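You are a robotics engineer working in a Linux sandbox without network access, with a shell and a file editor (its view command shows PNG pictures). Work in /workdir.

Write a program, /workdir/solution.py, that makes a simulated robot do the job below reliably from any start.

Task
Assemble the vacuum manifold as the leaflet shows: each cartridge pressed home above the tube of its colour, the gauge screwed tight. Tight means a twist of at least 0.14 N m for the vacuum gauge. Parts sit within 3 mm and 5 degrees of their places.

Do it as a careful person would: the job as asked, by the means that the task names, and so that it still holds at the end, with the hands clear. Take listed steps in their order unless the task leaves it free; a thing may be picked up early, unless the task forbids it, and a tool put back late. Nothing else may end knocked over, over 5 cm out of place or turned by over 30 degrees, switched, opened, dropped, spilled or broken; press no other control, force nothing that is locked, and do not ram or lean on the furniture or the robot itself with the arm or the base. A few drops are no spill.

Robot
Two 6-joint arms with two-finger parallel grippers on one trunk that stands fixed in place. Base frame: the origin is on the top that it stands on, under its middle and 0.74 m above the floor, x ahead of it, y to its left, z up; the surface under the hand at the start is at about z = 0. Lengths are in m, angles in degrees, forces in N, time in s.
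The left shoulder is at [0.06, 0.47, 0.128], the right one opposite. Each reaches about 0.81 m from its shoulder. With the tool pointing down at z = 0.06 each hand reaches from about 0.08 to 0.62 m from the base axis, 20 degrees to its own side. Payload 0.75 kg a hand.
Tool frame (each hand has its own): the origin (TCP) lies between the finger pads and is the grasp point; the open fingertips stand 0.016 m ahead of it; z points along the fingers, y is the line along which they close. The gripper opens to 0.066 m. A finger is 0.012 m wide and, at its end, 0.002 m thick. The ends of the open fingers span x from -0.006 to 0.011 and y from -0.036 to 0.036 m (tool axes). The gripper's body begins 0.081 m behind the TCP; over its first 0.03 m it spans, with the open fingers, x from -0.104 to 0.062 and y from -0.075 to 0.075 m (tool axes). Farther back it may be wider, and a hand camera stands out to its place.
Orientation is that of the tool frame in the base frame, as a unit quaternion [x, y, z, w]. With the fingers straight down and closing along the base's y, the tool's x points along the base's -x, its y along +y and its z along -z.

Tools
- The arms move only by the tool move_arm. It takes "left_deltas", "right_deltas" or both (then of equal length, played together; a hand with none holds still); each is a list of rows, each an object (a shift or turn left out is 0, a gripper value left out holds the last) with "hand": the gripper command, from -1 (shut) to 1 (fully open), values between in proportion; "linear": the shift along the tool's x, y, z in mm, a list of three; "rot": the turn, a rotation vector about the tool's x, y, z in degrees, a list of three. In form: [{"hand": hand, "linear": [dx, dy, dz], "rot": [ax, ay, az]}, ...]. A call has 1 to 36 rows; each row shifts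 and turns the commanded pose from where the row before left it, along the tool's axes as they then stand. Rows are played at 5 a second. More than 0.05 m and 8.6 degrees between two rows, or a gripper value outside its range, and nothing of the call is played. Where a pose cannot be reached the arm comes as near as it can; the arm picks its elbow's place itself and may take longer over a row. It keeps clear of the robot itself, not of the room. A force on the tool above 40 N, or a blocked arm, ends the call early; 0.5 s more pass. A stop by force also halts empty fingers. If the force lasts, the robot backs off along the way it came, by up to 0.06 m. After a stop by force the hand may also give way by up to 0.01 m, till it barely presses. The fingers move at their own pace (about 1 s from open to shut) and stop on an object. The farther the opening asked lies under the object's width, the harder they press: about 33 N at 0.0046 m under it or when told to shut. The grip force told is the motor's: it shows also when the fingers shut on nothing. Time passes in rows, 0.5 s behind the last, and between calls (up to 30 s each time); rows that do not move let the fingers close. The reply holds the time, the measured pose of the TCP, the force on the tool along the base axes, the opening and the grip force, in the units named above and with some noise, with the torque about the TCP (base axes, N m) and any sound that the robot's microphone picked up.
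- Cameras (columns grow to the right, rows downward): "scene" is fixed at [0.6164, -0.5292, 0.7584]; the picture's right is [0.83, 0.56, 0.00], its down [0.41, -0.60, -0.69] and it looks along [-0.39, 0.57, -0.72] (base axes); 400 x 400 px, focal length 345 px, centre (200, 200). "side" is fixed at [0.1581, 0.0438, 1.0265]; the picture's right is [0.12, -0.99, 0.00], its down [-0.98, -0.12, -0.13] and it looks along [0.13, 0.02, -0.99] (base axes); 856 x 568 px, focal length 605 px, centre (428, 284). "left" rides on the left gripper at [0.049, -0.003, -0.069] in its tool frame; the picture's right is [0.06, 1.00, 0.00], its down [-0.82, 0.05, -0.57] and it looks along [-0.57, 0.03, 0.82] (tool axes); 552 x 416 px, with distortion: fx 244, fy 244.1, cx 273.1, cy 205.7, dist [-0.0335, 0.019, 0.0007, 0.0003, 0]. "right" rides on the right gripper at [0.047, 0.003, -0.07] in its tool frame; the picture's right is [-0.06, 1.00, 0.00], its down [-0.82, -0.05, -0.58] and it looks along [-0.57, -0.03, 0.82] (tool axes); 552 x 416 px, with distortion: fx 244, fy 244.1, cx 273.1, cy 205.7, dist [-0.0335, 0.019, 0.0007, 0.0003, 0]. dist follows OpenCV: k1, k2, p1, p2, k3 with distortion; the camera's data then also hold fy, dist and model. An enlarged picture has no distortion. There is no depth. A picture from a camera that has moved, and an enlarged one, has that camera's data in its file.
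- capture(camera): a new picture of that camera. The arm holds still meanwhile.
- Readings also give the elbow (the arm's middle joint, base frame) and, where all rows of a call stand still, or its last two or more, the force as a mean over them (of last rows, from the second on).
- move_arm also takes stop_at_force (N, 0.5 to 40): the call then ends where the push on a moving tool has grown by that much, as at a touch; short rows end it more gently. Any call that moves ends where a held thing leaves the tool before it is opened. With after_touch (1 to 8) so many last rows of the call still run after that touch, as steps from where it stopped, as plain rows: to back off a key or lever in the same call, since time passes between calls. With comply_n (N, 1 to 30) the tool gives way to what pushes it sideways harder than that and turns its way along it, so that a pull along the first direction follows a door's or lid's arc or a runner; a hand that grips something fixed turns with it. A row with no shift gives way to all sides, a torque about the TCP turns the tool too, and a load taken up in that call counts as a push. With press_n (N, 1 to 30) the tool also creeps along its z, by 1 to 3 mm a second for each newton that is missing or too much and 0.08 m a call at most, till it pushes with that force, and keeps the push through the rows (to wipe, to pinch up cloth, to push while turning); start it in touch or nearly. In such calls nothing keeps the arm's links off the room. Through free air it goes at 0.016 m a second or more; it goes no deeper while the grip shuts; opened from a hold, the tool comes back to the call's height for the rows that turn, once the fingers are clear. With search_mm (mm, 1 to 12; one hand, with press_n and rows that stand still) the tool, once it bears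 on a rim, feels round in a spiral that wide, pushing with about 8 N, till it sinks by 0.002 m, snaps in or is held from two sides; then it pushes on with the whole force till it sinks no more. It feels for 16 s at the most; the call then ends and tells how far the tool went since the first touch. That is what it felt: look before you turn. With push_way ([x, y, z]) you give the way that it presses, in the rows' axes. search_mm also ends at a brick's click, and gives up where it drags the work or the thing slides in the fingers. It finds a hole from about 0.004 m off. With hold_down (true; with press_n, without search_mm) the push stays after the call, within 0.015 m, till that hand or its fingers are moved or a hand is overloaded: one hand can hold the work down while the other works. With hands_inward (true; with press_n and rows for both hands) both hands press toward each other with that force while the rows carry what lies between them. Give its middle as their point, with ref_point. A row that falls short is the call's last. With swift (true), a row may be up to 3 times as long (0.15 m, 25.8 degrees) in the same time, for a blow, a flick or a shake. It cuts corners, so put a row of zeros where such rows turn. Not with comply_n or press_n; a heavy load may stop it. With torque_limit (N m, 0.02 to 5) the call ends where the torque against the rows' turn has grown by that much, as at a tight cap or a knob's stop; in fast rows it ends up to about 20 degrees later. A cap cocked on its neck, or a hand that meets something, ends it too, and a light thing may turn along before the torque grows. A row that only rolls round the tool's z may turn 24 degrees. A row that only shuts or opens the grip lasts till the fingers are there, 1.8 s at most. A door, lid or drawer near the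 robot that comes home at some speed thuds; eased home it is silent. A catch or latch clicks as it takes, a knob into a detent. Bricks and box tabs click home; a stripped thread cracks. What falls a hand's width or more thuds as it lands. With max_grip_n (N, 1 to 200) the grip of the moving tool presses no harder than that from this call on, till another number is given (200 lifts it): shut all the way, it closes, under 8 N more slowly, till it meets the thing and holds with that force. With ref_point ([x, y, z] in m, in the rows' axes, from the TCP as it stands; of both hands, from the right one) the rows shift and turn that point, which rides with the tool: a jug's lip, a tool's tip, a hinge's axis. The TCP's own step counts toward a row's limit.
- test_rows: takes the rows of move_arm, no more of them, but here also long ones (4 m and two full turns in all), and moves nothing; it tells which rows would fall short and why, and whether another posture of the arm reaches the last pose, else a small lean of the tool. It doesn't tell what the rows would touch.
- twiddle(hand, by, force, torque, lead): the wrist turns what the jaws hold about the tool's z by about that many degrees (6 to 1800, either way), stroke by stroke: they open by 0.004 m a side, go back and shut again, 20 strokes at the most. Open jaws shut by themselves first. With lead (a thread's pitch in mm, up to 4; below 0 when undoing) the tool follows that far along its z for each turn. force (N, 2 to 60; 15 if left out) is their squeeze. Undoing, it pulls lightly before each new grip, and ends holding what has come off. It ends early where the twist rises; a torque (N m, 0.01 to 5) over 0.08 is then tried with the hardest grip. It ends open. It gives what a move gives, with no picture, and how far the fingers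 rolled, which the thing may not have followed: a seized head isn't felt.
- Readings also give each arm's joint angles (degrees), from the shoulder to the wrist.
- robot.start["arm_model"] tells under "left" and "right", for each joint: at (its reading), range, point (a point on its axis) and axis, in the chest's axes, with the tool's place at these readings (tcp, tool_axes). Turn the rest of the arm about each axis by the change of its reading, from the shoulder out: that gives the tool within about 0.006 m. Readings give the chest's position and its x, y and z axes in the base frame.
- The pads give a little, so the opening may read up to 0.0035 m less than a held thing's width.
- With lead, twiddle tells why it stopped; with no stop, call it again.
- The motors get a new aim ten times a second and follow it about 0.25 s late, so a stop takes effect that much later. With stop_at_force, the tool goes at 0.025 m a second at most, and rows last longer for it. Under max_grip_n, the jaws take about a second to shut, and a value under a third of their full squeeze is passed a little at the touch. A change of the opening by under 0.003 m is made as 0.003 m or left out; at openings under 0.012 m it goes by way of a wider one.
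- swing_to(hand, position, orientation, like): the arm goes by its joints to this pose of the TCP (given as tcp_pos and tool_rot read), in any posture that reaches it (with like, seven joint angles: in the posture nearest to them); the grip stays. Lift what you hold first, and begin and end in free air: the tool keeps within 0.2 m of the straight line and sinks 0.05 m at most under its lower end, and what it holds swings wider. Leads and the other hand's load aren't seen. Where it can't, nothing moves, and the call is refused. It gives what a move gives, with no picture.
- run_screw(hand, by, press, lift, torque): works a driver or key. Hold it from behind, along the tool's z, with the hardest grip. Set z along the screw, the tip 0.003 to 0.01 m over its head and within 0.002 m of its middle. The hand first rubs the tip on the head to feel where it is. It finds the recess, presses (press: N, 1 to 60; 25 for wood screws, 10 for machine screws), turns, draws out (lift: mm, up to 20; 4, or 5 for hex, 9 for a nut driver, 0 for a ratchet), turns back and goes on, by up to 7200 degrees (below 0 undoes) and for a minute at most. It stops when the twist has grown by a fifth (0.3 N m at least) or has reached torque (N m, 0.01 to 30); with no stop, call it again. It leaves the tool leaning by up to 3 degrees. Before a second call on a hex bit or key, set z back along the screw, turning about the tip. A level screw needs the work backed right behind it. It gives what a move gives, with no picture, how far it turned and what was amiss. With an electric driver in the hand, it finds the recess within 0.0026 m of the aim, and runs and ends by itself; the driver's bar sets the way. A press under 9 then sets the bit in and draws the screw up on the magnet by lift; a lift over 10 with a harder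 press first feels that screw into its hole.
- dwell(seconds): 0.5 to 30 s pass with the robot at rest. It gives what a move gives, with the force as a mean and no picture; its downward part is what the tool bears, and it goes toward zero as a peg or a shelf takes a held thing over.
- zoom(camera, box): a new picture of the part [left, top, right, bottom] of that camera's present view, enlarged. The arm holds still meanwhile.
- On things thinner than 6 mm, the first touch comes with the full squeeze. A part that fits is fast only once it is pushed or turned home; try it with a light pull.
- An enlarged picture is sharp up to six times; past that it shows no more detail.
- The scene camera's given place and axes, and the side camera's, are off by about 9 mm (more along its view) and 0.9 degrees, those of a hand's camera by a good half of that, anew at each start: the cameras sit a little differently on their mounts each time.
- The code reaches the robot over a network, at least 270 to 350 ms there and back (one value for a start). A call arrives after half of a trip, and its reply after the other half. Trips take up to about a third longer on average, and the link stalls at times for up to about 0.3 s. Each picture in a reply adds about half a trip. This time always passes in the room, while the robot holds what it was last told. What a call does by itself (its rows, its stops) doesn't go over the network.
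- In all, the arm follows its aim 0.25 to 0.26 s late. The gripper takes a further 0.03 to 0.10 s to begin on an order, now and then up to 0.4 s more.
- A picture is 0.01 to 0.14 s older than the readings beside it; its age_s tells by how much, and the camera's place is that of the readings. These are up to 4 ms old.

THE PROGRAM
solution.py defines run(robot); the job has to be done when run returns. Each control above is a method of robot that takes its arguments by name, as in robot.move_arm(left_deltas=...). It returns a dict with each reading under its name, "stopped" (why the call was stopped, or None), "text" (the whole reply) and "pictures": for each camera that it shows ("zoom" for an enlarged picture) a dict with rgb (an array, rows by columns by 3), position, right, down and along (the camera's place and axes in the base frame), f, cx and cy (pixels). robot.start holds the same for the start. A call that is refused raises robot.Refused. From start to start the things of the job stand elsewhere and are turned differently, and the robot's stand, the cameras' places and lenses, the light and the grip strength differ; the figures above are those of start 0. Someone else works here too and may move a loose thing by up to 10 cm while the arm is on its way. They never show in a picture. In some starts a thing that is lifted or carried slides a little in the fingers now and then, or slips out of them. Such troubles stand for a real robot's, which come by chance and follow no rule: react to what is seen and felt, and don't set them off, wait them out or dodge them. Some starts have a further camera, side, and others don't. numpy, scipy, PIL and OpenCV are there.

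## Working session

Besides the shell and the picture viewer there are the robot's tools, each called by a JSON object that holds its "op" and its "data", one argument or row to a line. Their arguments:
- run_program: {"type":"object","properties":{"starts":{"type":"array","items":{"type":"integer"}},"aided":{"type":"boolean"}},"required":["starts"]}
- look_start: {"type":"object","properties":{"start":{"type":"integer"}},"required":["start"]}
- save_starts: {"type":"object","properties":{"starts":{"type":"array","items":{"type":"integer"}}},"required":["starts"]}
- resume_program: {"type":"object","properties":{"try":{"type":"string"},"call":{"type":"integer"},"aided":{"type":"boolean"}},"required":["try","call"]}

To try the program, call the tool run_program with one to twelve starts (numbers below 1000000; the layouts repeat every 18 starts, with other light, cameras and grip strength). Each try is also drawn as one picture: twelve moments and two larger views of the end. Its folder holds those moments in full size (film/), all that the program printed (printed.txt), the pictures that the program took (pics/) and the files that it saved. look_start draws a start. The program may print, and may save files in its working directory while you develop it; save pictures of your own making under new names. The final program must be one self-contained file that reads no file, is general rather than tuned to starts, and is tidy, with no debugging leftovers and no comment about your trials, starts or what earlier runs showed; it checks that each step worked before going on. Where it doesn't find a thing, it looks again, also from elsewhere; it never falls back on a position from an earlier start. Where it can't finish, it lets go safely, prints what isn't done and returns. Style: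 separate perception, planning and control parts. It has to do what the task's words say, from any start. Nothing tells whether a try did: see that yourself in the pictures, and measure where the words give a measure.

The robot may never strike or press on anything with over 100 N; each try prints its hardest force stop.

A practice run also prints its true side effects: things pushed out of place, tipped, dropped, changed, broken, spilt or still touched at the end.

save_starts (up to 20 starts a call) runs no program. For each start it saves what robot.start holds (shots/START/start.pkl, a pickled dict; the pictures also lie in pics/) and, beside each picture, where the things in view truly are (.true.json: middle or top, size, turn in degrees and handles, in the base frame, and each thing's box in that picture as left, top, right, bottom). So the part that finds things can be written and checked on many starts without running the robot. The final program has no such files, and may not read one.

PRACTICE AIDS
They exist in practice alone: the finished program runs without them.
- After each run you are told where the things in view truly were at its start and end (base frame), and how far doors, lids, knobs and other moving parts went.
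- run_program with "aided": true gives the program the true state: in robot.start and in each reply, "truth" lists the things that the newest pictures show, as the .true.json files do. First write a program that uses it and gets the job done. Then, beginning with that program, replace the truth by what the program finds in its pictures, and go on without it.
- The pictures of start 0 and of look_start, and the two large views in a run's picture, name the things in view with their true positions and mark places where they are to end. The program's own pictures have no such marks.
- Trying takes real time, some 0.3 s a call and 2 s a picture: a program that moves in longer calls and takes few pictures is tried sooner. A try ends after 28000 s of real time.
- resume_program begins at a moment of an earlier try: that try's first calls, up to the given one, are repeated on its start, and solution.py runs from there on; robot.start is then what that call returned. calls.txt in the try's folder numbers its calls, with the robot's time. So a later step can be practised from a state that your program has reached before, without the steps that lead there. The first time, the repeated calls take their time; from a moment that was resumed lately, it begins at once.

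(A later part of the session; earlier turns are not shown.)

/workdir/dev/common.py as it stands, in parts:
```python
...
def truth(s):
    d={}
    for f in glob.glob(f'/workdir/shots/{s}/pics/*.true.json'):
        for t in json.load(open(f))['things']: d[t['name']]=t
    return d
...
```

```bash
cd /workdir && cat src/f_planning.py src/h_control.py src/i_job.py dev/build.py dev/harness.py dev/main_survey.py
```

```text
# =============================================================================
# Planning, part 1: postures, clearance and routes
# =============================================================================

def shortfall(value, good, poor):
    """A cost that is 0 while a value is good and 1 where it has become poor."""
    return max(0.0, (good - value) / (good - poor)) ** 2


def posture_for(hand, T):
    """The joint angles for a tool pose and how awkward they are; (None, inf) if out of reach."""
    q = hand.kinematics.solve(T)
    if q is None:
        return None, np.inf
    reading = q - hand.errors.value[:6]
    room, elbow, wrist = hand.kinematics.room(reading) / DEG, reading[2] / DEG, reading[4] / DEG
    if room < 3 or elbow < 26 or wrist < 12:
        return None, np.inf
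    return q, (shortfall(room, 18, 5) + shortfall(elbow, 50, 30) + shortfall(wrist, 32, 15)
               + 0.4 * (q[3] / (90 * DEG)) ** 2 + 0.15 * (q[5] / np.pi) ** 2)


def parked(hand):
    side = np.sign(hand.kinematics.shoulder[1])
    return hand.kinematics.solve(tool_down(hand.kinematics.shoulder + (0.22, 0.07 * side, 0.16), np.pi))


def surface_spheres(shape):
    """Points along a shape's edges, to stand for it while it is carried."""
    points = shape.edges(np.array([1.0, 0, 0]), 0.012)[0]
    return spheres(points[np.unique((points / 0.008).round(), axis=0, return_index=True)[1]], 0)


def sphere_gap(a, b):
    return (cdist(a[:, :3], b[:, :3]) - a[:, 3:] - b[:, 3]).min()


class Room:
    """The space that one arm has: among the things, beside the other arm, and with what it carries."""

    def __init__(self, world, hand, obstacles, load=None, other_parked=False):
        self.hand, self.obstacles = hand, obstacles[obstacles.halves[:, 2] > 0.1 * MM]
        self.load = np.zeros((0, 4)) if load is None else surface_spheres(load)
        other = next(other for other in world.hands if other is not hand)
        T, _, joints = other.kinematics.chain(parked(other) if other_parked else other.joints())
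        self.other = np.vstack([arm_spheres(joints), placed_spheres(T, hand_spheres(FULL_GAP)[::-1][:70])])
        self.bounds = np.column_stack([self.obstacles.frames[:, :3, 3], np.linalg.norm(self.obstacles.halves, axis=1)])

    def clearance(self, q, gap):
        T, _, joints = self.hand.kinematics.chain(q)
        links = arm_spheres(joints)
        body = placed_spheres(T, np.vstack([self.load, hand_spheres(round(gap, 3))]))
        large = np.vstack([links[4:], body[body[:, 3] > 0]])
        least = min(sphere_gap(np.vstack([large, body[::6]]), self.other) - 0.01,
                    sphere_gap(body[::3], links[:6]), sphere_gap(body[-3:], links[7:11]) + 0.04)
        for balls in (large, body[body[:, 3] == 0]):
            near = (cdist(self.bounds[:, :3], balls[:, :3]) - balls[:, 3]).min(1) - self.bounds[:, 3] < 0.04
            if near.any():
                least = min(least, (self.obstacles[near].distances(balls[:, :3]) - balls[:, 3]).min())
        return min(least, 0.04)

    def route(self, start, goal, gap):
        """A smooth path of joint angles that keeps well clear of everything, or None."""
        ends = [min(self.clearance(q, gap) - 1.5 * MM, 0.02) for q in (start, goal)]
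        rng, raised = np.random.default_rng(0), np.array([0, -1, -0.3, 0, 0.6, 0]) * DEG
        bends = [[start + (goal - start) * share + raised * height for share in shares]
                 for height in (0, 8, 16, 28, 45) for shares in ((0.3, 0.7), (0, 1), (0, 0, 1, 1))]
        bends += [[start + (goal - start) * share + raised * rng.uniform(0, 50) + rng.normal(0, 22 * DEG, 6) * noise
                   for share, noise in ((0, 0.2), (0.3, 1), (0.7, 1), (1, 0.2))] for _ in range(250)]
        for bend in bends:
            path = bezier([start, *bend, goal], 48)
            if self.is_free(path, gap, ends):
                return path
        return None

    def is_free(self, path, gap, ends):
        kinematics, readings = self.hand.kinematics, path[1:-1] - self.hand.errors.value[:6]
        if min(map(kinematics.room, readings)) < 1 * DEG or (readings[:, [2, 4]] < [20 * DEG, 8 * DEG]).any():
            return False
        travel = np.r_[0, np.cumsum(np.linalg.norm(np.diff(path, axis=0) * [0.5, 0.5, 0.4, 0.15, 0.2, 0.08], axis=1))]
        needed = np.minimum(0.02, np.minimum(ends[0] + 0.1 * travel, ends[1] + 0.1 * (travel[-1] - travel)))
        order = sorted(range(1, len(path) - 1), key=lambda i: -(i & -i))
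        return all(self.clearance(path[i], gap) >= needed[i] for i in order)


def bezier(points, count):
    shares = np.linspace(0, 1, count)[:, None, None]
    points = np.array(points)[None]
    while points.shape[1] > 1:
        points = points[:, :-1] * (1 - shares) + points[:, 1:] * shares
    return points[:, 0]


def straight(hand, A, B):
    """The joint angles along a straight line of the tool, or None if part of it is out of reach."""
    count = int(max(np.array(apart(A, B)) / (0.006, 2 * DEG))) + 2
    path = [hand.kinematics.solve(between(A, B, share)) for share in np.linspace(0, 1, count)]
    if any(q is None for q in path) or np.abs(np.diff(path, axis=0)).max() > 25 * DEG:
        return None


def looking_at(hand, spot, distance, bearing, slant, roll=0.0):
    """The tool pose from which the clear part of the picture shows a spot. The line of sight runs
    towards the bearing and slants from straight down; roll turns the hand about that line."""
    T = turn(EZ * bearing) @ turn(-EY * slant) @ turn(EZ * roll) @ tool_down((0, 0, 0), np.pi, -12 * DEG)
    sight = rotation(EZ * bearing) @ rotation(-EY * slant) @ -EZ
    return shifted(T, spot - distance * sight - T[:3, :3] @ hand.mount.T[:3, 3])


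# =============================================================================
# Control: moving a soft arm with friction in its joints to where it is meant to be
# =============================================================================

class Trouble(Exception):
    """A step did not go as planned."""


class Arm:
    STIFFNESS = np.array([43, 215, 190, 10, 37, 10])

    def __init__(self, robot, hand):
        self.robot, self.hand = robot, hand
        self.lead = np.zeros(6)
        self.reply = None

    def call(self, tool, **arguments):
        """Makes a call that moves the arm and takes in its readings."""
        self.reply = reply = getattr(self.robot, tool)(**arguments)
        hand = self.hand
        reading = hand.kinematics.solve(tool_pose(reply, hand.name))
        hand.posture, hand.gap = Posture(hand, reading), reply[hand.name + "_finger_gap"]
        if reply["stopped"]:
            self.lead = -self.friction(reading)[0]
        return reply

    def rows(self, rows, **limits):
        for first in range(0, len(rows), 36):
            if self.call("move_arm", **{self.hand.name + "_deltas": rows[first:first + 36]}, **limits)["stopped"]:
                return False
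        return True

    def friction(self, q):
        """The middle and half the width of the band in which each joint's command can lie without moving it."""
        load = self.hand.kinematics.gravity(q)[1]
        return (np.array([0, -0.12 * load, 0, 0, 0, 0]) * DEG,
                np.array([0.08, 0.1 + 0.075 * abs(load), 0.3, 0.22, 0.24, 0.12]) * DEG)

    def follow(self, path, pace=1.0, gap=None, **limits):
        """Plays a path of joint angles from where the arm is. Each joint's command leads by its
        friction. False if the move was stopped."""
        kinematics, here = self.hand.kinematics, self.hand.posture.reading
        readings = np.array([here] + [self.hand.reading_for(q) for q in self.timed(path, pace)])
        commands = [kinematics.forward(here + self.friction(here)[0] + self.lead)]
        for before, q in zip(readings, readings[1:]):
            middle, width = self.friction(q)
            self.lead = np.clip(self.lead + 8 * (q - before), -width, width)
            commands.append(kinematics.forward(q + middle + self.lead))
        rows = [row for A, B in zip(commands, commands[1:]) for row in rows_between(A, B)]
        if gap is not None:
            rows[0]["hand"] = grip_value(gap)
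        return self.rows(rows, **limits)

    def timed(self, path, pace):
        """One posture for each row, easing in and out."""
        poses = [self.hand.kinematics.forward(q) for q in path]
        lengths = [max(*(np.array(apart(A, B)) / (0.042, 7.5 * DEG)), np.abs(a - b).max() / (9 * DEG), 1e-6)
                   for A, B, a, b in zip(poses, poses[1:], path, path[1:])]
        way = np.r_[0, np.cumsum(lengths)]
        count = int(way[-1] / pace) + 3
        speeds = np.minimum(np.minimum(np.arange(count), np.arange(count)[::-1]) + 1, 3)
        marks = way[-1] * np.cumsum(speeds) / speeds.sum()
        return np.column_stack([np.interp(marks, way, joint) for joint in np.transpose(path)])

    def slide(self, T, pace=0.4, **limits):
        """Moves the tool in a straight line. False if the move was stopped."""
        path = straight(self.hand, self.hand.pose(), T)
        if path is None:
            raise Trouble("the way is out of reach")
        return self.follow(path, pace, **limits)

    def settle(self, T, tolerance=0.6 * MM, tries=3):
        for _ in range(tries):
            distance, angle = apart(self.hand.pose(), T)
            if distance < tolerance and angle < tolerance / 0.1:
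                return
            self.slide(T)

    def grip(self, gap):
        self.rows([{"hand": grip_value(gap)}])


def grip_value(gap):
    return float(np.clip(2 * gap / FULL_GAP - 1, -1, 1))


def rows_between(A, B):
    count = int(max(np.array(apart(A, B)) / (0.048, 8.3 * DEG))) + 1
    poses = [between(A, B, share) for share in np.linspace(0, 1, count + 1)]
    twists = [twist_of(inverse(a) @ b) for a, b in zip(poses, poses[1:])]
    return [{"linear": (twist[:3] / MM).tolist(), "rot": (twist[3:] / DEG).tolist()} for twist in twists]


# =============================================================================
# The job
# =============================================================================

COLOUR_NAMES = {RED: "red", YELLOW: "yellow", BLUE: "blue"}

# Joint angles from which a hand camera overlooks its half of the table, well above all things.
OVERLOOKS = np.array([[25, -19, 87, 32, 75, 108], [-2, -35, 110, 48, 92, 76], [67, -13, 74, -14, 96, 28],
                      [46, -28, 88, -32, 108, -101], [109, -23, 91, -38, 93, -161]]) * DEG
MORE_OVERLOOKS = np.array([[75, -14, 82, -32, 86, -130], [37, -28, 88, 32, 107, 103],
                           [62, -25, 96, 13, 69, 120]]) * DEG
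UNSURVEYED = box((60, 900), 650, (0, 110), ANY) + box((430, 900), 450, (0, 265), ANY)


def lying(radius, middle, slope=0.0):
    """A round thing on its side: its axis rises by the slope and is `radius` high at `middle` (mm)."""
    return pose((0, 0, radius * MM), rotation(EY * (90 - slope) * DEG)) @ pose((0, 0, -middle * MM))


class Job:
    def __init__(self, robot):
        self.tank, self.rack, self.lid = Thing("tank", TANK), Thing("rack", RACK), Thing("lid", LID)
        self.stand, self.leaflet = Thing("stand", STAND), Thing("leaflet", LEAFLET, exactness=0.1)
        self.gauge = Thing("gauge", GAUGE, [lying(21, 28)], is_round=True)
        self.tubes = {colour: Thing(name + " tube", tube_shape(colour), [lying(8, 50)], is_round=True)
                      for colour, name in COLOUR_NAMES.items()}
        self.cartridges = {colour: Thing(name + " cartridge", cartridge_shape(colour), [lying(9, 36, 2.6)], is_round=True)
                           for colour, name in COLOUR_NAMES.items()}
        self.hands = [Hand(name, robot.start) for name in ("left", "right")]
        self.world = World(self.hands, [self.lid, self.stand, self.rack, self.tank, *self.cartridges.values(),
                                        self.gauge, *self.tubes.values(), self.leaflet])
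        self.arms = {hand: Arm(robot, hand) for hand in self.hands}
        self.eyes = Eyes(robot, self.world)
        self.surveyed = False

    def travel(self, hand, goal, gap=None):
        load = self.world.held_by(hand)
        obstacles = self.world.solids() if self.surveyed else self.world.solids() + UNSURVEYED
        room = Room(self.world, hand, obstacles, load and load.shape.placed(load.placement.local()))
        path = room.route(hand.joints(), goal, max(hand.gap, gap or 0))
        if path is None:
            raise Trouble("no free way for the arm")
        if not self.arms[hand].follow(path, gap=gap):
            raise Trouble("the arm was stopped on its way")

    def survey(self):
        loose = [self.lid, self.stand, self.rack, self.tank, *self.cartridges.values(), self.leaflet]
        shots = []
        self.travel(self.hands[1], parked(self.hands[1]))
        for postures in (OVERLOOKS, MORE_OVERLOOKS):
            for hand in self.hands:
                for posture in postures:
                    self.travel(hand, posture)
                    shots.append(self.eyes.shoot(hand))
                self.travel(hand, parked(hand))
            for wanted in (loose[:4], loose):
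                for shot in shots:
                    for thing in wanted:
                        if thing.known():
                            self.eyes.track(shot, thing)
                    for thing in wanted:
                        if not thing.known():
                            self.eyes.discover(shot, thing)
            if all(thing.known() for thing in loose):
                self.surveyed = True
                return
import glob,sys
src=''.join(open(f).read() for f in sorted(glob.glob('/workdir/src/*.py')))
open('/workdir/solution.py','w').write(src+''.join('\n\n'+open('/workdir/dev/'+m+'.py').read() for m in sys.argv[1:]))
import pickle, time, traceback
np.set_printoptions(precision=2,suppress=True,linewidth=190)
class Recorder:
    def __init__(self, robot):
        self._r=robot; self.start=robot.start; self.Refused=robot.Refused; self.log=[]; self.notes=[]
    def __getattr__(self, name):
        def f(**kw):
            r=getattr(self._r,name)(**kw)
            c=dict(r); c['pictures']={k:dict(p,rgb=cv2.imencode('.png',p['rgb'])[1]) for k,p in (r.get('pictures') or {}).items()}
            self.log.append((name,kw,c))
            if r.get('stopped'): print('   stopped:',str(r['stopped'])[:150])
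            return r
        return f
    def save(self):
        pickle.dump(dict(start=self.start,log=self.log,notes=self.notes),open('log.pkl','wb'))
_follow=Arm.follow
def _logged(self,path,*a,**k):
    q0=self.hand.posture.reading; ok=_follow(self,path,*a,**k)
    if hasattr(self.robot,'notes'): self.robot.notes.append(('move',self.hand.name,q0,self.hand.reading_for(path[-1]),self.hand.posture.reading,self.lead.copy(),ok))
    return ok
Arm.follow=_logged
def run(robot):
    rec=Recorder(robot)
    try:
        job=Job(rec); shots=[]
        job.travel(job.hands[1], parked(job.hands[1]))
        for hand in job.hands:
            for q in OVERLOOKS:
                job.travel(hand,q); job.eyes.shoot(hand)
            T=hand.pose()
            for d in ([0,0,-20],[0,0,-10],[3,0,-5],[0,2,0],[-1,-1,1]):
                T=shifted(T,np.array(d)*MM); job.arms[hand].slide(T); print((hand.pose()[:3,3]-T[:3,3])/MM)
            job.travel(hand,parked(hand))
    except Exception: traceback.print_exc()
    rec.save()
```

```bash
cd /workdir && cat src/c_vision.py dev/common.py dev/replay.py dev/u14.py
```

```text
# =============================================================================
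# Perception, part 1: finding a shape's pose in one picture
# =============================================================================

# How each colour looks in sun, light and shade: middle and spread of its redness, blueness and
# log brightness, all against the table's colour.
LOOKS = [
    (TABLE, (0.00, 0.00, 0.03), (0.030, 0.040, 0.35)), (TABLE, (0.05, -0.025, 0.38), (0.035, 0.045, 0.28)),
    (TABLE, (-0.03, -0.06, -0.35), (0.035, 0.080, 0.30)),
    (WHITE, (0.105, 0.075, 0.60), (0.04, 0.05, 0.35)), (WHITE, (0.15, 0.08, 0.85), (0.04, 0.07, 0.30)),
    (WHITE, (0.085, 0.03, 0.15), (0.035, 0.06, 0.35)),
    (GREY, (0.11, 0.075, 0.22), (0.035, 0.045, 0.40)), (GREY, (0.15, 0.05, 0.55), (0.035, 0.06, 0.35)),
    (GREY, (0.11, 0.03, -0.20), (0.035, 0.05, 0.30)),
    (BLACK, (0.06, 0.01, -0.78), (0.07, 0.10, 0.45)), (BLACK, (0.08, -0.25, -1.60), (0.18, 0.40, 0.60)),
    (DARK, (0.00, -0.20, -2.00), (0.50, 0.80, 1.00)),
    (WOOD, (0.215, -0.13, 0.18), (0.06, 0.11, 0.45)), (WOOD, (0.24, -0.40, -0.30), (0.08, 0.25, 0.40)),
    (BRASS, (0.16, -0.14, 0.25), (0.06, 0.13, 0.50)), (BRASS, (0.19, -0.50, -0.30), (0.10, 0.35, 0.60)),
    (RED, (0.55, -0.05, -0.10), (0.20, 0.20, 0.60)), (RED, (0.58, -0.50, -0.65), (0.22, 0.35, 0.60)),
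    (YELLOW, (0.18, -0.35, 0.25), (0.05, 0.22, 0.40)), (YELLOW, (0.22, -0.70, -0.10), (0.08, 0.28, 0.60)),
    (BLUE, (-0.15, 0.32, -0.10), (0.20, 0.12, 0.55)), (BLUE, (-0.35, 0.35, -0.70), (0.35, 0.15, 0.70))]


def colour_features(rgb, table_rgb):
    red, green, blue = np.moveaxis(rgb / table_rgb, -1, 0) + np.float32(0.04)
    return np.stack([(red - green) / (red + green), (blue - green) / (blue + green),
                     np.log((red + green + blue) / 3)], -1)


class View:
    """A picture, its lens, and how much each pixel looks like each colour."""

    def __init__(self, picture):
        self.rgb = picture["rgb"]
        self.size = np.array(self.rgb.shape[1::-1])
        self.focal = picture["f"]
        self.centre = np.array([picture["cx"], picture["cy"]]) - 0.5
        self.distortion = np.array(picture.get("dist", np.zeros(5)), float)
        self.soft = cv2.GaussianBlur(self.rgb.astype(np.float32), (0, 0), 0.7)
        self.tones = np.sqrt(self.soft / 255)
        self.clear = np.ones(self.rgb.shape[:2], np.uint8)
        self.likeness = None

    def project(self, points):
        x, y = np.moveaxis(np.clip(points[..., :2] / np.maximum(points[..., 2:], 1e-3), -3, 3), -1, 0)
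        k1, k2, p1, p2, _ = self.distortion
        r2 = x * x + y * y
        scale = 1 + r2 * (k1 + k2 * r2) + 2 * (p1 * y + p2 * x)
        return np.stack([x * scale + p2 * r2, y * scale + p1 * r2], -1) * self.focal + self.centre

    def rays(self, pixels):
        flat = cv2.undistortPoints(((pixels - self.centre) / self.focal)[None], np.eye(3), self.distortion)
        return np.column_stack([flat.reshape(-1, 2), np.ones(len(pixels))])

    def cover(self, corners):
        """Leaves out the pixels that a convex body hides."""
        corners = corners[corners[:, 2] > 0.004]
        if len(corners) > 2:
            cv2.fillConvexPoly(self.clear, cv2.convexHull(self.project(corners).round().astype(np.int32)), 0)

    def cover_spheres(self, balls):
        balls = balls[balls[:, 2] > 2 * balls[:, 3]]
        for (_, _, depth, radius), pixel in zip(balls, self.project(balls[:, :3])):
            cv2.circle(self.clear, pixel.astype(int).tolist(), int(self.focal * radius / depth) + 1, 0, -1)

    def nearest(self, pixels):
        return tuple(np.clip(pixels[..., i] + 0.5, 0, self.size[i] - 1).astype(int) for i in (1, 0))

    def shows(self, pixels):
        inside = ((pixels > 2) & (pixels < self.size - 3)).all(-1)
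        return inside & (self.clear[self.nearest(pixels)] > 0)

    def classify(self, table_rgb):
        features = np.moveaxis(colour_features(self.soft, np.float32(table_rgb)), -1, 0).copy()
        self.likeness = np.zeros((ANY + 1, *self.clear.shape), np.float32)
        for colour, middle, spread in LOOKS:
            far = sum(((feature - m) / s) ** 2 for feature, m, s in zip(features, middle, spread)) / 1.5
            self.likeness[colour] = np.maximum(self.likeness[colour], 1 / (1 + far * far * far))

    def like(self, colours, pixels):
        return self.likeness[(colours, *self.nearest(pixels))]


class Outline:
    """Points on a shape's visible edges, with the way across each edge and the colours on its two sides."""

    def __init__(self, points, across, behind, ahead):
        self.points, self.across, self.behind, self.ahead = points, across, behind, ahead

    def __len__(self):
        return len(self.points)

    def __getitem__(self, chosen):
        return Outline(self.points[chosen], self.across[chosen], self.behind[chosen], self.ahead[chosen])


def outline_of(shape, others, eye, up, pixel_angle):
    """The outline of a shape among other solids, all in the shape's frame. Steep flat faces are
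    lit too unevenly to be told by colour, so their edges count only beside a better face."""
    shape = shape[shape.colours != GLASS]
    scene = shape + others[others.colours != GLASS]
    distance = np.linalg.norm(shape.frames[0, :3, 3] - eye)
    spacing = max(5 * pixel_angle * distance, shape.halves.max() / 30, 1.5 * MM)
    points, tangents = shape.edges(eye, spacing)
    rays = points - eye
    ranges = np.linalg.norm(rays, axis=1)
    across = np.cross(rays, tangents) / ranges[:, None]
    seen = ((1 - scene.cast(eye, points)[0]) * ranges < 0.6 * MM) & (np.linalg.norm(across, axis=1) > 0.2)
    points, across, ranges = points[seen], unit(across[seen]), ranges[seen]
    colours, telling = [], np.zeros(len(points), bool)
    for side in (-1, 1):
        reach, index, normal = scene.cast(eye, points + side * across * (pixel_angle * ranges)[:, None])
        steep = normal.any(1) & (normal @ up < 0.3) & ~np.isin(scene.colours[index], (BLACK, VAGUE))
        colours.append(np.where(steep | np.isinf(reach), ANY, scene.colours[index]))
        telling |= (index < len(shape)) & (colours[-1] != ANY)
    return Outline(points, across, *colours)[telling & (colours[0] != colours[1]) & (np.maximum(*colours) < VAGUE)]


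def finger_outline(gap, eye):
    """The three edges that frame each fingertip, as the hand's own camera sees them."""
    def corner(back, i, j):
        xs, ys, z = finger_section(back * MM, gap)
        return np.array([xs[i], ys[j], z])

    pieces = [segment(corner(*a), corner(*b), spacing * MM) for a, b, spacing in (
        ((3, 1, 1), (33, 1, 1), 2.3), ((0, 1, 0), (0, 0, 0), 1.4), ((4, 0, 0), (40, 0, 0), 2.7))]
    sides = np.array([[1, 1, 1], [1, -1, 1]])
    points, tangents = (np.vstack([piece[k] * side for side in sides for piece in pieces]) for k in (0, 1))
    core = np.column_stack([0 * points[:, 0], np.sign(points[:, 1]) * (gap / 2 + 4 * MM), 0 * points[:, 0]])
    across = unit(np.cross(points - eye, tangents))
    across *= np.sign((across * (points - core)).sum(1, keepdims=True))
    return Outline(points, across, np.full(len(points), DARK), np.full(len(points), ANY))


def in_picture(view, outline, T):
    """The outline's pixels, the way across its edges there, and how a twist of the shape moves them that way."""
    P = apply(T, outline.points)
    pixels = view.project(P)
    plane = outline.across @ T[:3, :3].T
    lean = np.linalg.norm(plane[:, :2], axis=1, keepdims=True)
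    gain = view.focal / (np.maximum(P[:, 2:], 1e-3) * lean)
    return pixels, plane[:, :2] / lean, gain * np.hstack([outline.across, np.cross(outline.points, outline.across)])


def agreement(view, outline, pixels, across, width):
    """From -1 to 1 for each point: whether the colours change across it as they should."""
    behind, ahead = pixels - across * width, pixels + across * width
    change = (view.like(outline.behind, behind) - view.like(outline.behind, ahead)
              + view.like(outline.ahead, ahead) - view.like(outline.ahead, behind))
    return change / (1 + ((outline.behind != ANY) & (outline.ahead != ANY))) * view.shows(pixels)


def align_roughly(view, outline, T, covariance, rng):
    """The twist that best lays the outline on the picture's colours, by sampling ever more narrowly."""
    outline = outline[rng.permutation(len(outline))[:160]]
    _, across, moves = in_picture(view, outline, T)
    mean, weight = np.zeros(6), np.linalg.inv(covariance)
    covariance = covariance * 2.25
    widest = max(2.0, 3 * MM * view.focal / np.linalg.norm(T[:3, 3]))
    for _ in range(6):
        blur = np.sqrt(((moves @ covariance) * moves).sum(1).mean())
        twists = np.vstack([mean, rng.multivariate_normal(mean, covariance, 400, method="cholesky")])
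        moved = outline.points @ Rotation.from_rotvec(twists[:, 3:]).as_matrix().transpose(0, 2, 1)
        pixels = view.project(apply(T, moved + twists[:, None, :3]))
        score = agreement(view, outline, pixels, across, np.clip(blur, 1.5, widest)).mean(1)
        best = twists[np.argsort(0.002 * ((twists @ weight) * twists).sum(1) - score)[:25]]
        mean, covariance = best.mean(0), 0.85 * np.cov(best.T) + 0.15 * covariance
    return mean


def find_edges(view, outline, pixels, across, reach):
    """How far across from each pixel the fitting edge lies, and how sure that is (0 to 1)."""
    steps = np.arange(-int(2 * reach) - 3, int(2 * reach) + 4) / 2
    track = pixels[:, None] + steps[:, None] * across[:, None]
    tones = cv2.remap(view.tones, track.astype(np.float32), None, cv2.INTER_CUBIC, borderMode=cv2.BORDER_REPLICATE)
    slope = np.linalg.norm(tones[:, 2:] - tones[:, :-2], axis=2)
    before, middle, after = slope[:, :-2], slope[:, 1:-1], slope[:, 2:]
    track, steps = track[:, 2:-2], steps[2:-2]
    score = np.minimum(middle / 0.03, 1) ** 2 * (middle >= before) * (middle > after) * view.shows(track)
    for colours, side in ((outline.behind, -1), (outline.ahead, 1)):
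        like = [view.like(colours[:, None], track + side * width * across[:, None]) for width in (1.5, 3)]
        score *= np.where(colours[:, None] == ANY, 1, 0.15 + 0.85 * np.maximum(*like))
    rank = score * np.sqrt(middle) * np.exp(-0.7 * (steps / reach) ** 2)
    chosen = np.arange(len(pixels)), rank.argmax(1)
    a, b, c = before[chosen], middle[chosen], after[chosen]
    return steps[chosen[1]] + 0.25 * np.clip((a - c) / (a - 2 * b + c - 1e-9), -2, 2), score[chosen]


class Fit:
    """A shape's pose in the camera's frame, with what the picture alone says about it."""

    def __init__(self, T, information, pull, quality, count):
        self.T, self.information, self.pull, self.quality, self.count = T, information, pull, quality, count


def fit_shape(view, outline_from, guess, covariance, rng):
    """Fits a pose to the picture's edges, starting from a guess with this covariance.
    outline_from(T) gives the outline at a pose. None if too little of the shape is in view."""
    def in_view(T):
        outline = outline_from(T)
        return outline[view.shows(view.project(apply(T, outline.points)))]

    outline = in_view(guess)
    if len(outline) < 16:
        return None
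    T = guess @ step(align_roughly(view, outline, guess, covariance, rng))
    outline = in_view(T)
    if len(outline) < 16:
        return None
    grain = max(1.0, 0.3 * MM * view.focal / np.median(apply(T, outline.points)[:, 2]))
    prior = np.linalg.inv(covariance)
    for reach in (3.5, 2.5, 2.0, 2.0):
        pixels, across, moves = in_picture(view, outline, T)
        offsets, sureness = find_edges(view, outline, pixels, across, reach * grain)
        away, twist = twist_of(inverse(guess) @ T), np.zeros(6)
        for _ in range(3):
            misses = (offsets - moves @ twist) / grain
            weights = sureness / (1 + (misses / (0.35 * reach)) ** 2) * min(1, 40 / len(outline)) / (0.6 * grain) ** 2
            information, pull = (moves.T * weights) @ moves, (moves.T * weights) @ offsets
            twist = np.linalg.solve(information + prior, pull - prior @ away)
        T = T @ step(twist)
    matched = sureness * np.exp(-(misses / 1.3) ** 2)
    weakest = eigvalsh((across.T * matched) @ across + np.eye(2), across.T @ across + np.eye(2))[0]
    quality = (matched.mean() + weakest) / 2
    return Fit(T, information, pull - information @ twist, quality, len(outline))


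def scan(view, camera, shape, rest, middle, radius, yaws, keep=3):
    """Likely poses of a shape that lies on the table as in `rest`, anywhere within the radius of
    the middle and turned by any of the yaws. The shape's top edges are slid over flattened maps."""
    cell, shape = 3 * MM, shape.placed(rest)
    extent = shape.halves.max()
    outline = outline_of(shape, TABLE_TOP, np.array([0.01, 0.01, 5.0]), EZ, 1e-4)
    outline = outline[np.linspace(0, len(outline) - 1, 70).astype(int)]
    width = np.clip(extent / 20, 3 * MM, 8 * MM)
    margin = int((np.linalg.norm(outline.points[:, :2], axis=1).max() + width) / cell) + 2
    low, high = np.maximum(middle - radius, TABLE_AREA[0]), np.minimum(middle + radius, TABLE_AREA[1])
    count = np.maximum((high - low) / cell, 1).astype(int)
    grid = low + cell * (np.stack(np.mgrid[:count[0] + 2 * margin, :count[1] + 2 * margin], -1) - margin)

    @functools.cache
    def pixels_at(level):
        points = np.dstack([grid, np.full(grid.shape[:2], level * 0.008)])
        pixels = view.project(apply(inverse(camera), points))
        return view.nearest(pixels), view.shows(pixels)

    @functools.cache
    def flattened(colour, level):
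        where, shown = pixels_at(level)
        return np.where(shown, view.likeness[colour][where], np.float32(0.5))

    marks = [(point + side * way * width * unit(across * [1, 1, 0]), colour, way)
             for point, across, *colours in zip(outline.points, outline.across, outline.behind, outline.ahead)
             for side, colour in zip((-1, 1), colours) if colour not in (ANY, TABLE) for way in (1, -1)]
    spots = np.array([spot for spot, _, _ in marks])
    scores = np.zeros((len(yaws), *count), np.float32)
    for score, yaw in zip(scores, yaws):
        cells = np.round(spots @ rotation(EZ * yaw).T[:, :2] / cell).astype(int) + margin
        for (i, j), (spot, colour, way) in zip(cells, marks):
            patch = flattened(colour, round(spot[2] / 0.008))[i:i + count[0], j:j + count[1]]
            (np.add if way > 0 else np.subtract)(score, patch, out=score)
    found = []
    for _ in range(keep):
        k, i, j = np.unravel_index(scores.argmax(), scores.shape)
        if scores[k, i, j] < 0.08 * len(marks):
            break
        found.append(flat_pose(*(low + cell * np.array([i, j])), yaws[k]) @ rest)
        near = int(0.6 * extent / cell) + 3
        scores[np.abs(wrap(yaws - yaws[k])) < 40 * DEG, max(i - near, 0):i + near, max(j - near, 0):j + near] = 0
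    return found
import sys, pickle, json, glob, time, os
for _f in sorted(glob.glob('/workdir/src/*.py')): exec(compile(open(_f).read(),_f,'exec'))
np.set_printoptions(precision=2,suppress=True,linewidth=190)
def load_start(s): return pickle.load(open(f'/workdir/shots/{s}/start.pkl','rb'))
def truth(s):
    d={}
    for f in glob.glob(f'/workdir/shots/{s}/pics/*.true.json'):
        for t in json.load(open(f))['things']: d[t['name']]=t
    return d
def montage(ims,cols,path='/workdir/pics/t.png'):
    h=max(i.shape[0] for i in ims);w=max(i.shape[1] for i in ims);rows=-(-len(ims)//cols)
    m=np.zeros((h*rows,w*cols,3),np.uint8)
    for k,i in enumerate(ims): m[k//cols*h:k//cols*h+i.shape[0],k%cols*w:k%cols*w+i.shape[1]]=i
    cv2.imwrite(path,m[:,:,::-1])
def cam_pose(p):
    u,_,vt=np.linalg.svd(np.column_stack([p['right'],p['down'],p['along']])); return pose(p['position'],u@vt)
def dots(im,px,col,k=1,r=0.8):
    for p in px:
        if np.abs(p).max()<5000: cv2.circle(im,tuple((((p+.5)*k-.5)*16).astype(int).tolist()),int(16*r),col,-1,cv2.LINE_AA,4)
exec(open('/workdir/dev/common.py').read())
def load_log(path):
    d=pickle.load(open(path+'/log.pkl','rb'))
    for name,kw,r in d['log']:
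        for p in r['pictures'].values():
            if p['rgb'].ndim<3: p['rgb']=cv2.imdecode(p['rgb'],cv2.IMREAD_UNCHANGED)
    return d
def pics_of(d):
    return [(i,name,kw,r,list(r['pictures'].values())[0]) for i,(name,kw,r) in enumerate(d['log']) if r['pictures']]
class Fake:
    def __init__(self,d): self.start=d['start']; self.next=None
    def capture(self,**k): return self.next
    zoom=capture
def true_poses(tr):
    """model poses from a truth list"""
    out={}
    for t in tr:
        n,c,y=t['name'],np.array(t['centre']),t['yaw']*DEG
        if n=='manifold tank': out['tank']=flat_pose(*c[:2],y)@pose((-11*MM,0,0))
        elif n=='collection rack': out['rack']=flat_pose(*c[:2],y,t['foot_top_z'][0])
        elif n=='manifold lid': out['lid']=flat_pose(*c[:2],y,t['foot_top_z'][0])
        elif n=='cartridge stand': out['stand']=flat_pose(*c[:2],y)
        elif n=='leaflet': out['leaflet']=flat_pose(*c[:2],y)
        elif n=='vacuum gauge': out['gauge']=flat_pose(*c[:2],y,t['foot_top_z'][0])
        elif 'collection tube' in n: out[n.replace('collection ','')]=flat_pose(*c[:2],y,t['foot_top_z'][0])
        elif n.endswith('cartridge'): out[n]=pose(c)
    return out
def all_truth(d):
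    tr={}
    for r in [d['start']]+[r for _,_,r in d['log']]:
        for t in r.get('truth') or []: tr.setdefault(t['name'],t)
    return list(tr.values())
def draw(job,shot,k=2,things=None):
    im=cv2.resize(shot.view.rgb,None,fx=k,fy=k,interpolation=cv2.INTER_CUBIC)
    for th in things or job.world.things:
        if th.known():
            T,_=job.world.expect(shot.camera,th.chain())
            o=job.eyes.outliner(shot.view,th,th.pose())(T)
            if len(o):
                P=apply(T,o.points); px=shot.view.project(P)[P[:,2]>0]
                dots(im,px[shot.view.shows(px)],(0,255,255) if th in shot.seen else (255,0,255),k)
    return im
def report(job,tp,shots=()):
    for th in job.world.things:
        if th.name in tp:
            if not th.known(): print('  ',th.name,'UNKNOWN'); continue
            T=th.pose(); G=tp[th.name]
            if 'cartridge' in th.name: print('  %-17s'%th.name,(apply(T,(0,0,.0355))-G[:3,3])/MM,end='')
            else: print('  %-17s'%th.name,(T[:3,3]-G[:3,3])/MM,'%.1f'%(wrap(yaw_of(T)-yaw_of(G))/DEG),end='')
            print(' n=%d'%sum(th in s.seen for s in shots))
exec(open('/workdir/dev/replay.py').read())
_fot=Eyes.fits_on_table
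def fot(self,shot,thing,rest,radius,*a,**k):
    f=_fot(self,shot,thing,rest,radius,*a,**k); self.last=[(round(x.quality,2),int(yaw_of(shot.pose()@x.T)/DEG)) for x in f]; return f
Eyes.fits_on_table=fot
for path in sys.argv[1:] or sorted(glob.glob('runs/008_*')+glob.glob('runs/011_*')):
    s=int(path.split('start')[1]); t0=time.process_time()
    d=load_log(path); P=pics_of(d); fake=Fake(d); job=Job(fake); tp=true_poses(all_truth(d)); shots=[]; tp={**true_poses(truth(s).values()),**tp}
    for i,name,kw,r,p in P[:10]:
        fake.next=r; hand=job.hands[kw['camera']=='right']; hand.wobbles=(); shots.append(job.eyes.shoot(hand))
    loose=[job.lid,job.stand,job.rack,job.tank,job.leaflet,*job.cartridges.values()]; how={}
    for wanted in (loose[:4],loose):
        for k,shot in enumerate(shots):
            for th in wanted: job.eyes.track(shot,th)
            for th in wanted:
                if not th.known() and job.eyes.discover(shot,th): how[th]=(k,[(float(a),b) for a,b in job.eyes.last])
    print(s,'%.0fs'%(time.process_time()-t0))
    for th in loose:
        if not th.known(): print('   ',th.name,'UNKNOWN'); continue
        n=sum(th in x.seen for x in shots); T=th.pose()
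        if th.name not in tp: continue
        G=tp[th.name]; e=((apply(T,th.middle) if th.is_round else T[:3,3])-G[:3,3])/MM; a=0 if th.is_round else wrap(yaw_of(T)-yaw_of(G))/DEG
        if np.abs(e).max()>3 or abs(a)>1 or n<3 or th is job.tank: print('   ',th.name,e,'%.1f'%a,'n',n,how[th])
    if len(sys.argv)==2: montage([draw(job,x,1) for x in shots],3)
```

View /workdir/start0/pics/000_side.png

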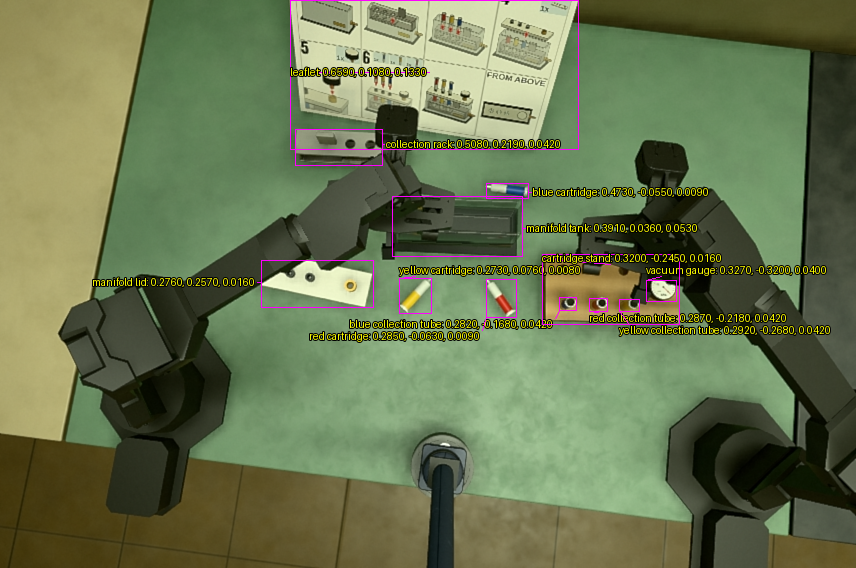

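```bash
cd /workdir && cat dev/lay.py; python3 - <<'E'
exec(open('dev/common.py').read())
t=truth(0)
for k,v in t.items(): print(k,{a:b for a,b in v.items() if a not in('name','box')})
for s in range(18):
    t={}
    for k in (s,s+18,s+36): t.update(truth(k))
    f=lambda n:'(%3d,%4d,%4d)'%(t[n]['centre'][0]*1e3,t[n]['centre'][1]*1e3,t[n]['yaw']) if n in t else '   ?   '
    print('%2d'%s,*[f(n) for n in('manifold tank','collection rack','manifold lid','cartridge stand','red cartridge','yellow cartridge','blue cartridge','leaflet')])
E
```

```text
from common import *
for s in range(18):
    t=truth(s); st=load_start(s)
    print(s, 'side' in st['pictures'], 'sh',np.round(Kinematics(st['arm_model']['left'],np.array(st['chest position'])).shoulder,3), ' '.join('%s(%d,%d,%d)'%(n.split()[-1][:4] if 'cart' not in n else n[0]+'c',t[n]['centre'][0]*1000,t[n]['centre'][1]*1000,t[n].get('yaw_deg',t[n].get('turn',0))) for n in t if 'tube' not in n.split()[-1] and 'gauge' not in n))
print(truth(0)['manifold tank'])
k=Kinematics(load_start(0)['arm_model']['left'],np.array(load_start(0)['chest position'])); print(k.limits/DEG,k.upper,k.fore,k.hand,k.crook/DEG,k.signs)
print(load_start(0).keys())
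manifold tank {'centre': [0.391, 0.036, 0.053], 'size': [0.238, 0.084, 0.106], 'yaw': 95.0, 'tilt': 0, 'foot_top_z': [0.0, 0.106]}
collection rack {'centre': [0.508, 0.219, 0.042], 'size': [0.185, 0.043, 0.083], 'yaw': 94.0, 'tilt': 0, 'foot_top_z': [0.0, 0.083]}
manifold lid {'centre': [0.276, 0.257, 0.016], 'size': [0.2, 0.058, 0.032], 'yaw': -95.0, 'tilt': 0, 'foot_top_z': [0.0, 0.032]}
red collection tube {'centre': [0.287, -0.218, 0.042], 'size': [0.016, 0.016, 0.075], 'yaw': -84.0, 'tilt': 0, 'foot_top_z': [0.004, 0.079]}
yellow collection tube {'centre': [0.292, -0.268, 0.042], 'size': [0.016, 0.016, 0.075], 'yaw': -84.0, 'tilt': 0, 'foot_top_z': [0.004, 0.079]}
blue collection tube {'centre': [0.282, -0.168, 0.042], 'size': [0.016, 0.016, 0.075], 'yaw': -84.0, 'tilt': 0, 'foot_top_z': [0.004, 0.079]}
vacuum gauge {'centre': [0.327, -0.32, 0.04], 'size': [0.042, 0.042, 0.038], 'yaw': -84.0, 'tilt': 0, 'foot_top_z': [0.021, 0.059]}
red cartridge {'centre': [0.285, -0.063, 0.009], 'size': [0.021, 0.021, 0.071], 'yaw': 41.0, 'tilt': 87, 'foot_top_z': [-0.003, 0.021]}
yellow cartridge {'centre': [0.273, 0.076, 0.008], 'size': [0.021, 0.021, 0.071], 'yaw': 50.0, 'tilt': 88, 'foot_top_z': [-0.007, 0.024]}
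blue cartridge {'centre': [0.473, -0.055, 0.009], 'size': [0.021, 0.021, 0.071], 'yaw': 89.0, 'tilt': 87, 'foot_top_z': [-0.003, 0.021]}
cartridge stand {'centre': [0.32, -0.245, 0.016], 'size': [0.22, 0.11, 0.032], 'yaw': -84.0, 'tilt': 0, 'foot_top_z': [0.0, 0.032]}
leaflet {'centre': [0.659, 0.108, 0.133], 'size': [0.42, 0.193, 0.265], 'yaw': -92.0, 'tilt': 0, 'foot_top_z': [0.0, 0.265]}
 0 (391,  36,  95) (508, 219,  94) (276, 257, -95) (320,-245, -84) (285, -63,  41) (273,  76,  50) (473, -55,  89) (659, 108, -92)
 1 (254, -43,  87) (531, 261,-138) ( 38, 158, 134) (278,-344, -78) (385,-132, -24) (403,   8,-153) (113,  -2, 133)    ?   
 2 (267,  31,-109) (337, 336, -63) ( 59, 256,  31) (243,-276, -76) (127,   0, 169) ( 67,-275,  71) (388, -99,  98) (560, -42, -96)
 3 (198,  39,  -7) (384, 392, 113) (155, 294,  19) (298,-225, -97) (305,-379, -91) (180,-227, -55) ( 90, -67, -35) (506, -39, -90)
 4 (220,  -5,  -5) (268, 396,  36) (112, 268,  93) (295,-255, -90) (102,-263, 122) (360, 116, -30) (442,-121, -65) (615, -55, -85)
 5 (391, 137, -98) (503, 381,  41) (157, 292, -19) (220, -97,-104) (386,-137,   8) (254, 135, 117) (310, -51, -45) (637,  30, -85)
 6 (319, -54, 135) (371, 304,  42) (182, 116,-180) (325,-321, -91) (218,-346, 109) (161,-332, 106) ( 86,-150, -36)    ?   
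 7 (281,  79,   1) (381, 356, -76) (102, 291,-145) (217,-242, -88) (347,-121, 149) (125, -28,  68) (419,-184, -86) (607,  30, -84)
 8 (328,  63,  94) (448, 372,-101) ( 76, 207,-120) (251,-212, -94) (444,  75,  96) (449,-258,-170) (384,-156, -50) (602,   9, -90)
 9 (299,  38,   0) (443, 198, -92) (173, 249, -78) (254,-273,-101) (227, -87, -94) (356, -73, 129) (383,-165,   5) (605, -10, -90)
10 (251, -90,  21) (299, 115,  35) (115, 125,  80) (245,-305, -90) ( 82,-228,-165) (381,-379, -69) (363,-261,  49)    ?   
11 (293, -83, -23) (404, 167, -79) (228,  77, -12) (334,-300, -93) (260,-510, -75) (113,-156, 111) (217,-331, -39) (582,-143, -86)
12 (326, -70, -78) (466,  41, 102) (241, 242, 158) (429,-355, -77) (490,-116,-115) (176, -90, 145) (209,-202,-122)    ?   
13 (198,  -3,-165) (424, 349, -44) (103, 231, -96) (288,-222, -94) (397,-158, -51) (248, 166, -97) (137,-157, -20) (558,  16, -88)
14 (354,  -6,  13) (417, 225,  71) ( 47, 261, 118) (217,-240, -76) (349,-139, -80) (308, 195, -18) (365,-307, -95) (615,  65, -94)
15 (376, 143,-124) (299, 437, -54) (152, 218,-109) (251,-237, -97) (314, -81, -21) (215, -93,-120) (275, -25, -83) (628,  14, -92)
16 (207, -17,-154) (348, 168,   7) (177, 219,  75) (278,-335, -83) (302,-144, -99) (177,-158,  24) (392, -76, 161)    ?   
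17 (284,  45, -88) (154, 231,   6) (144,  61,  89) (297,-241, -89) (148,-150,-130) (429,  54,  -2) (416, 169,  69) (587, 184, -88)
```

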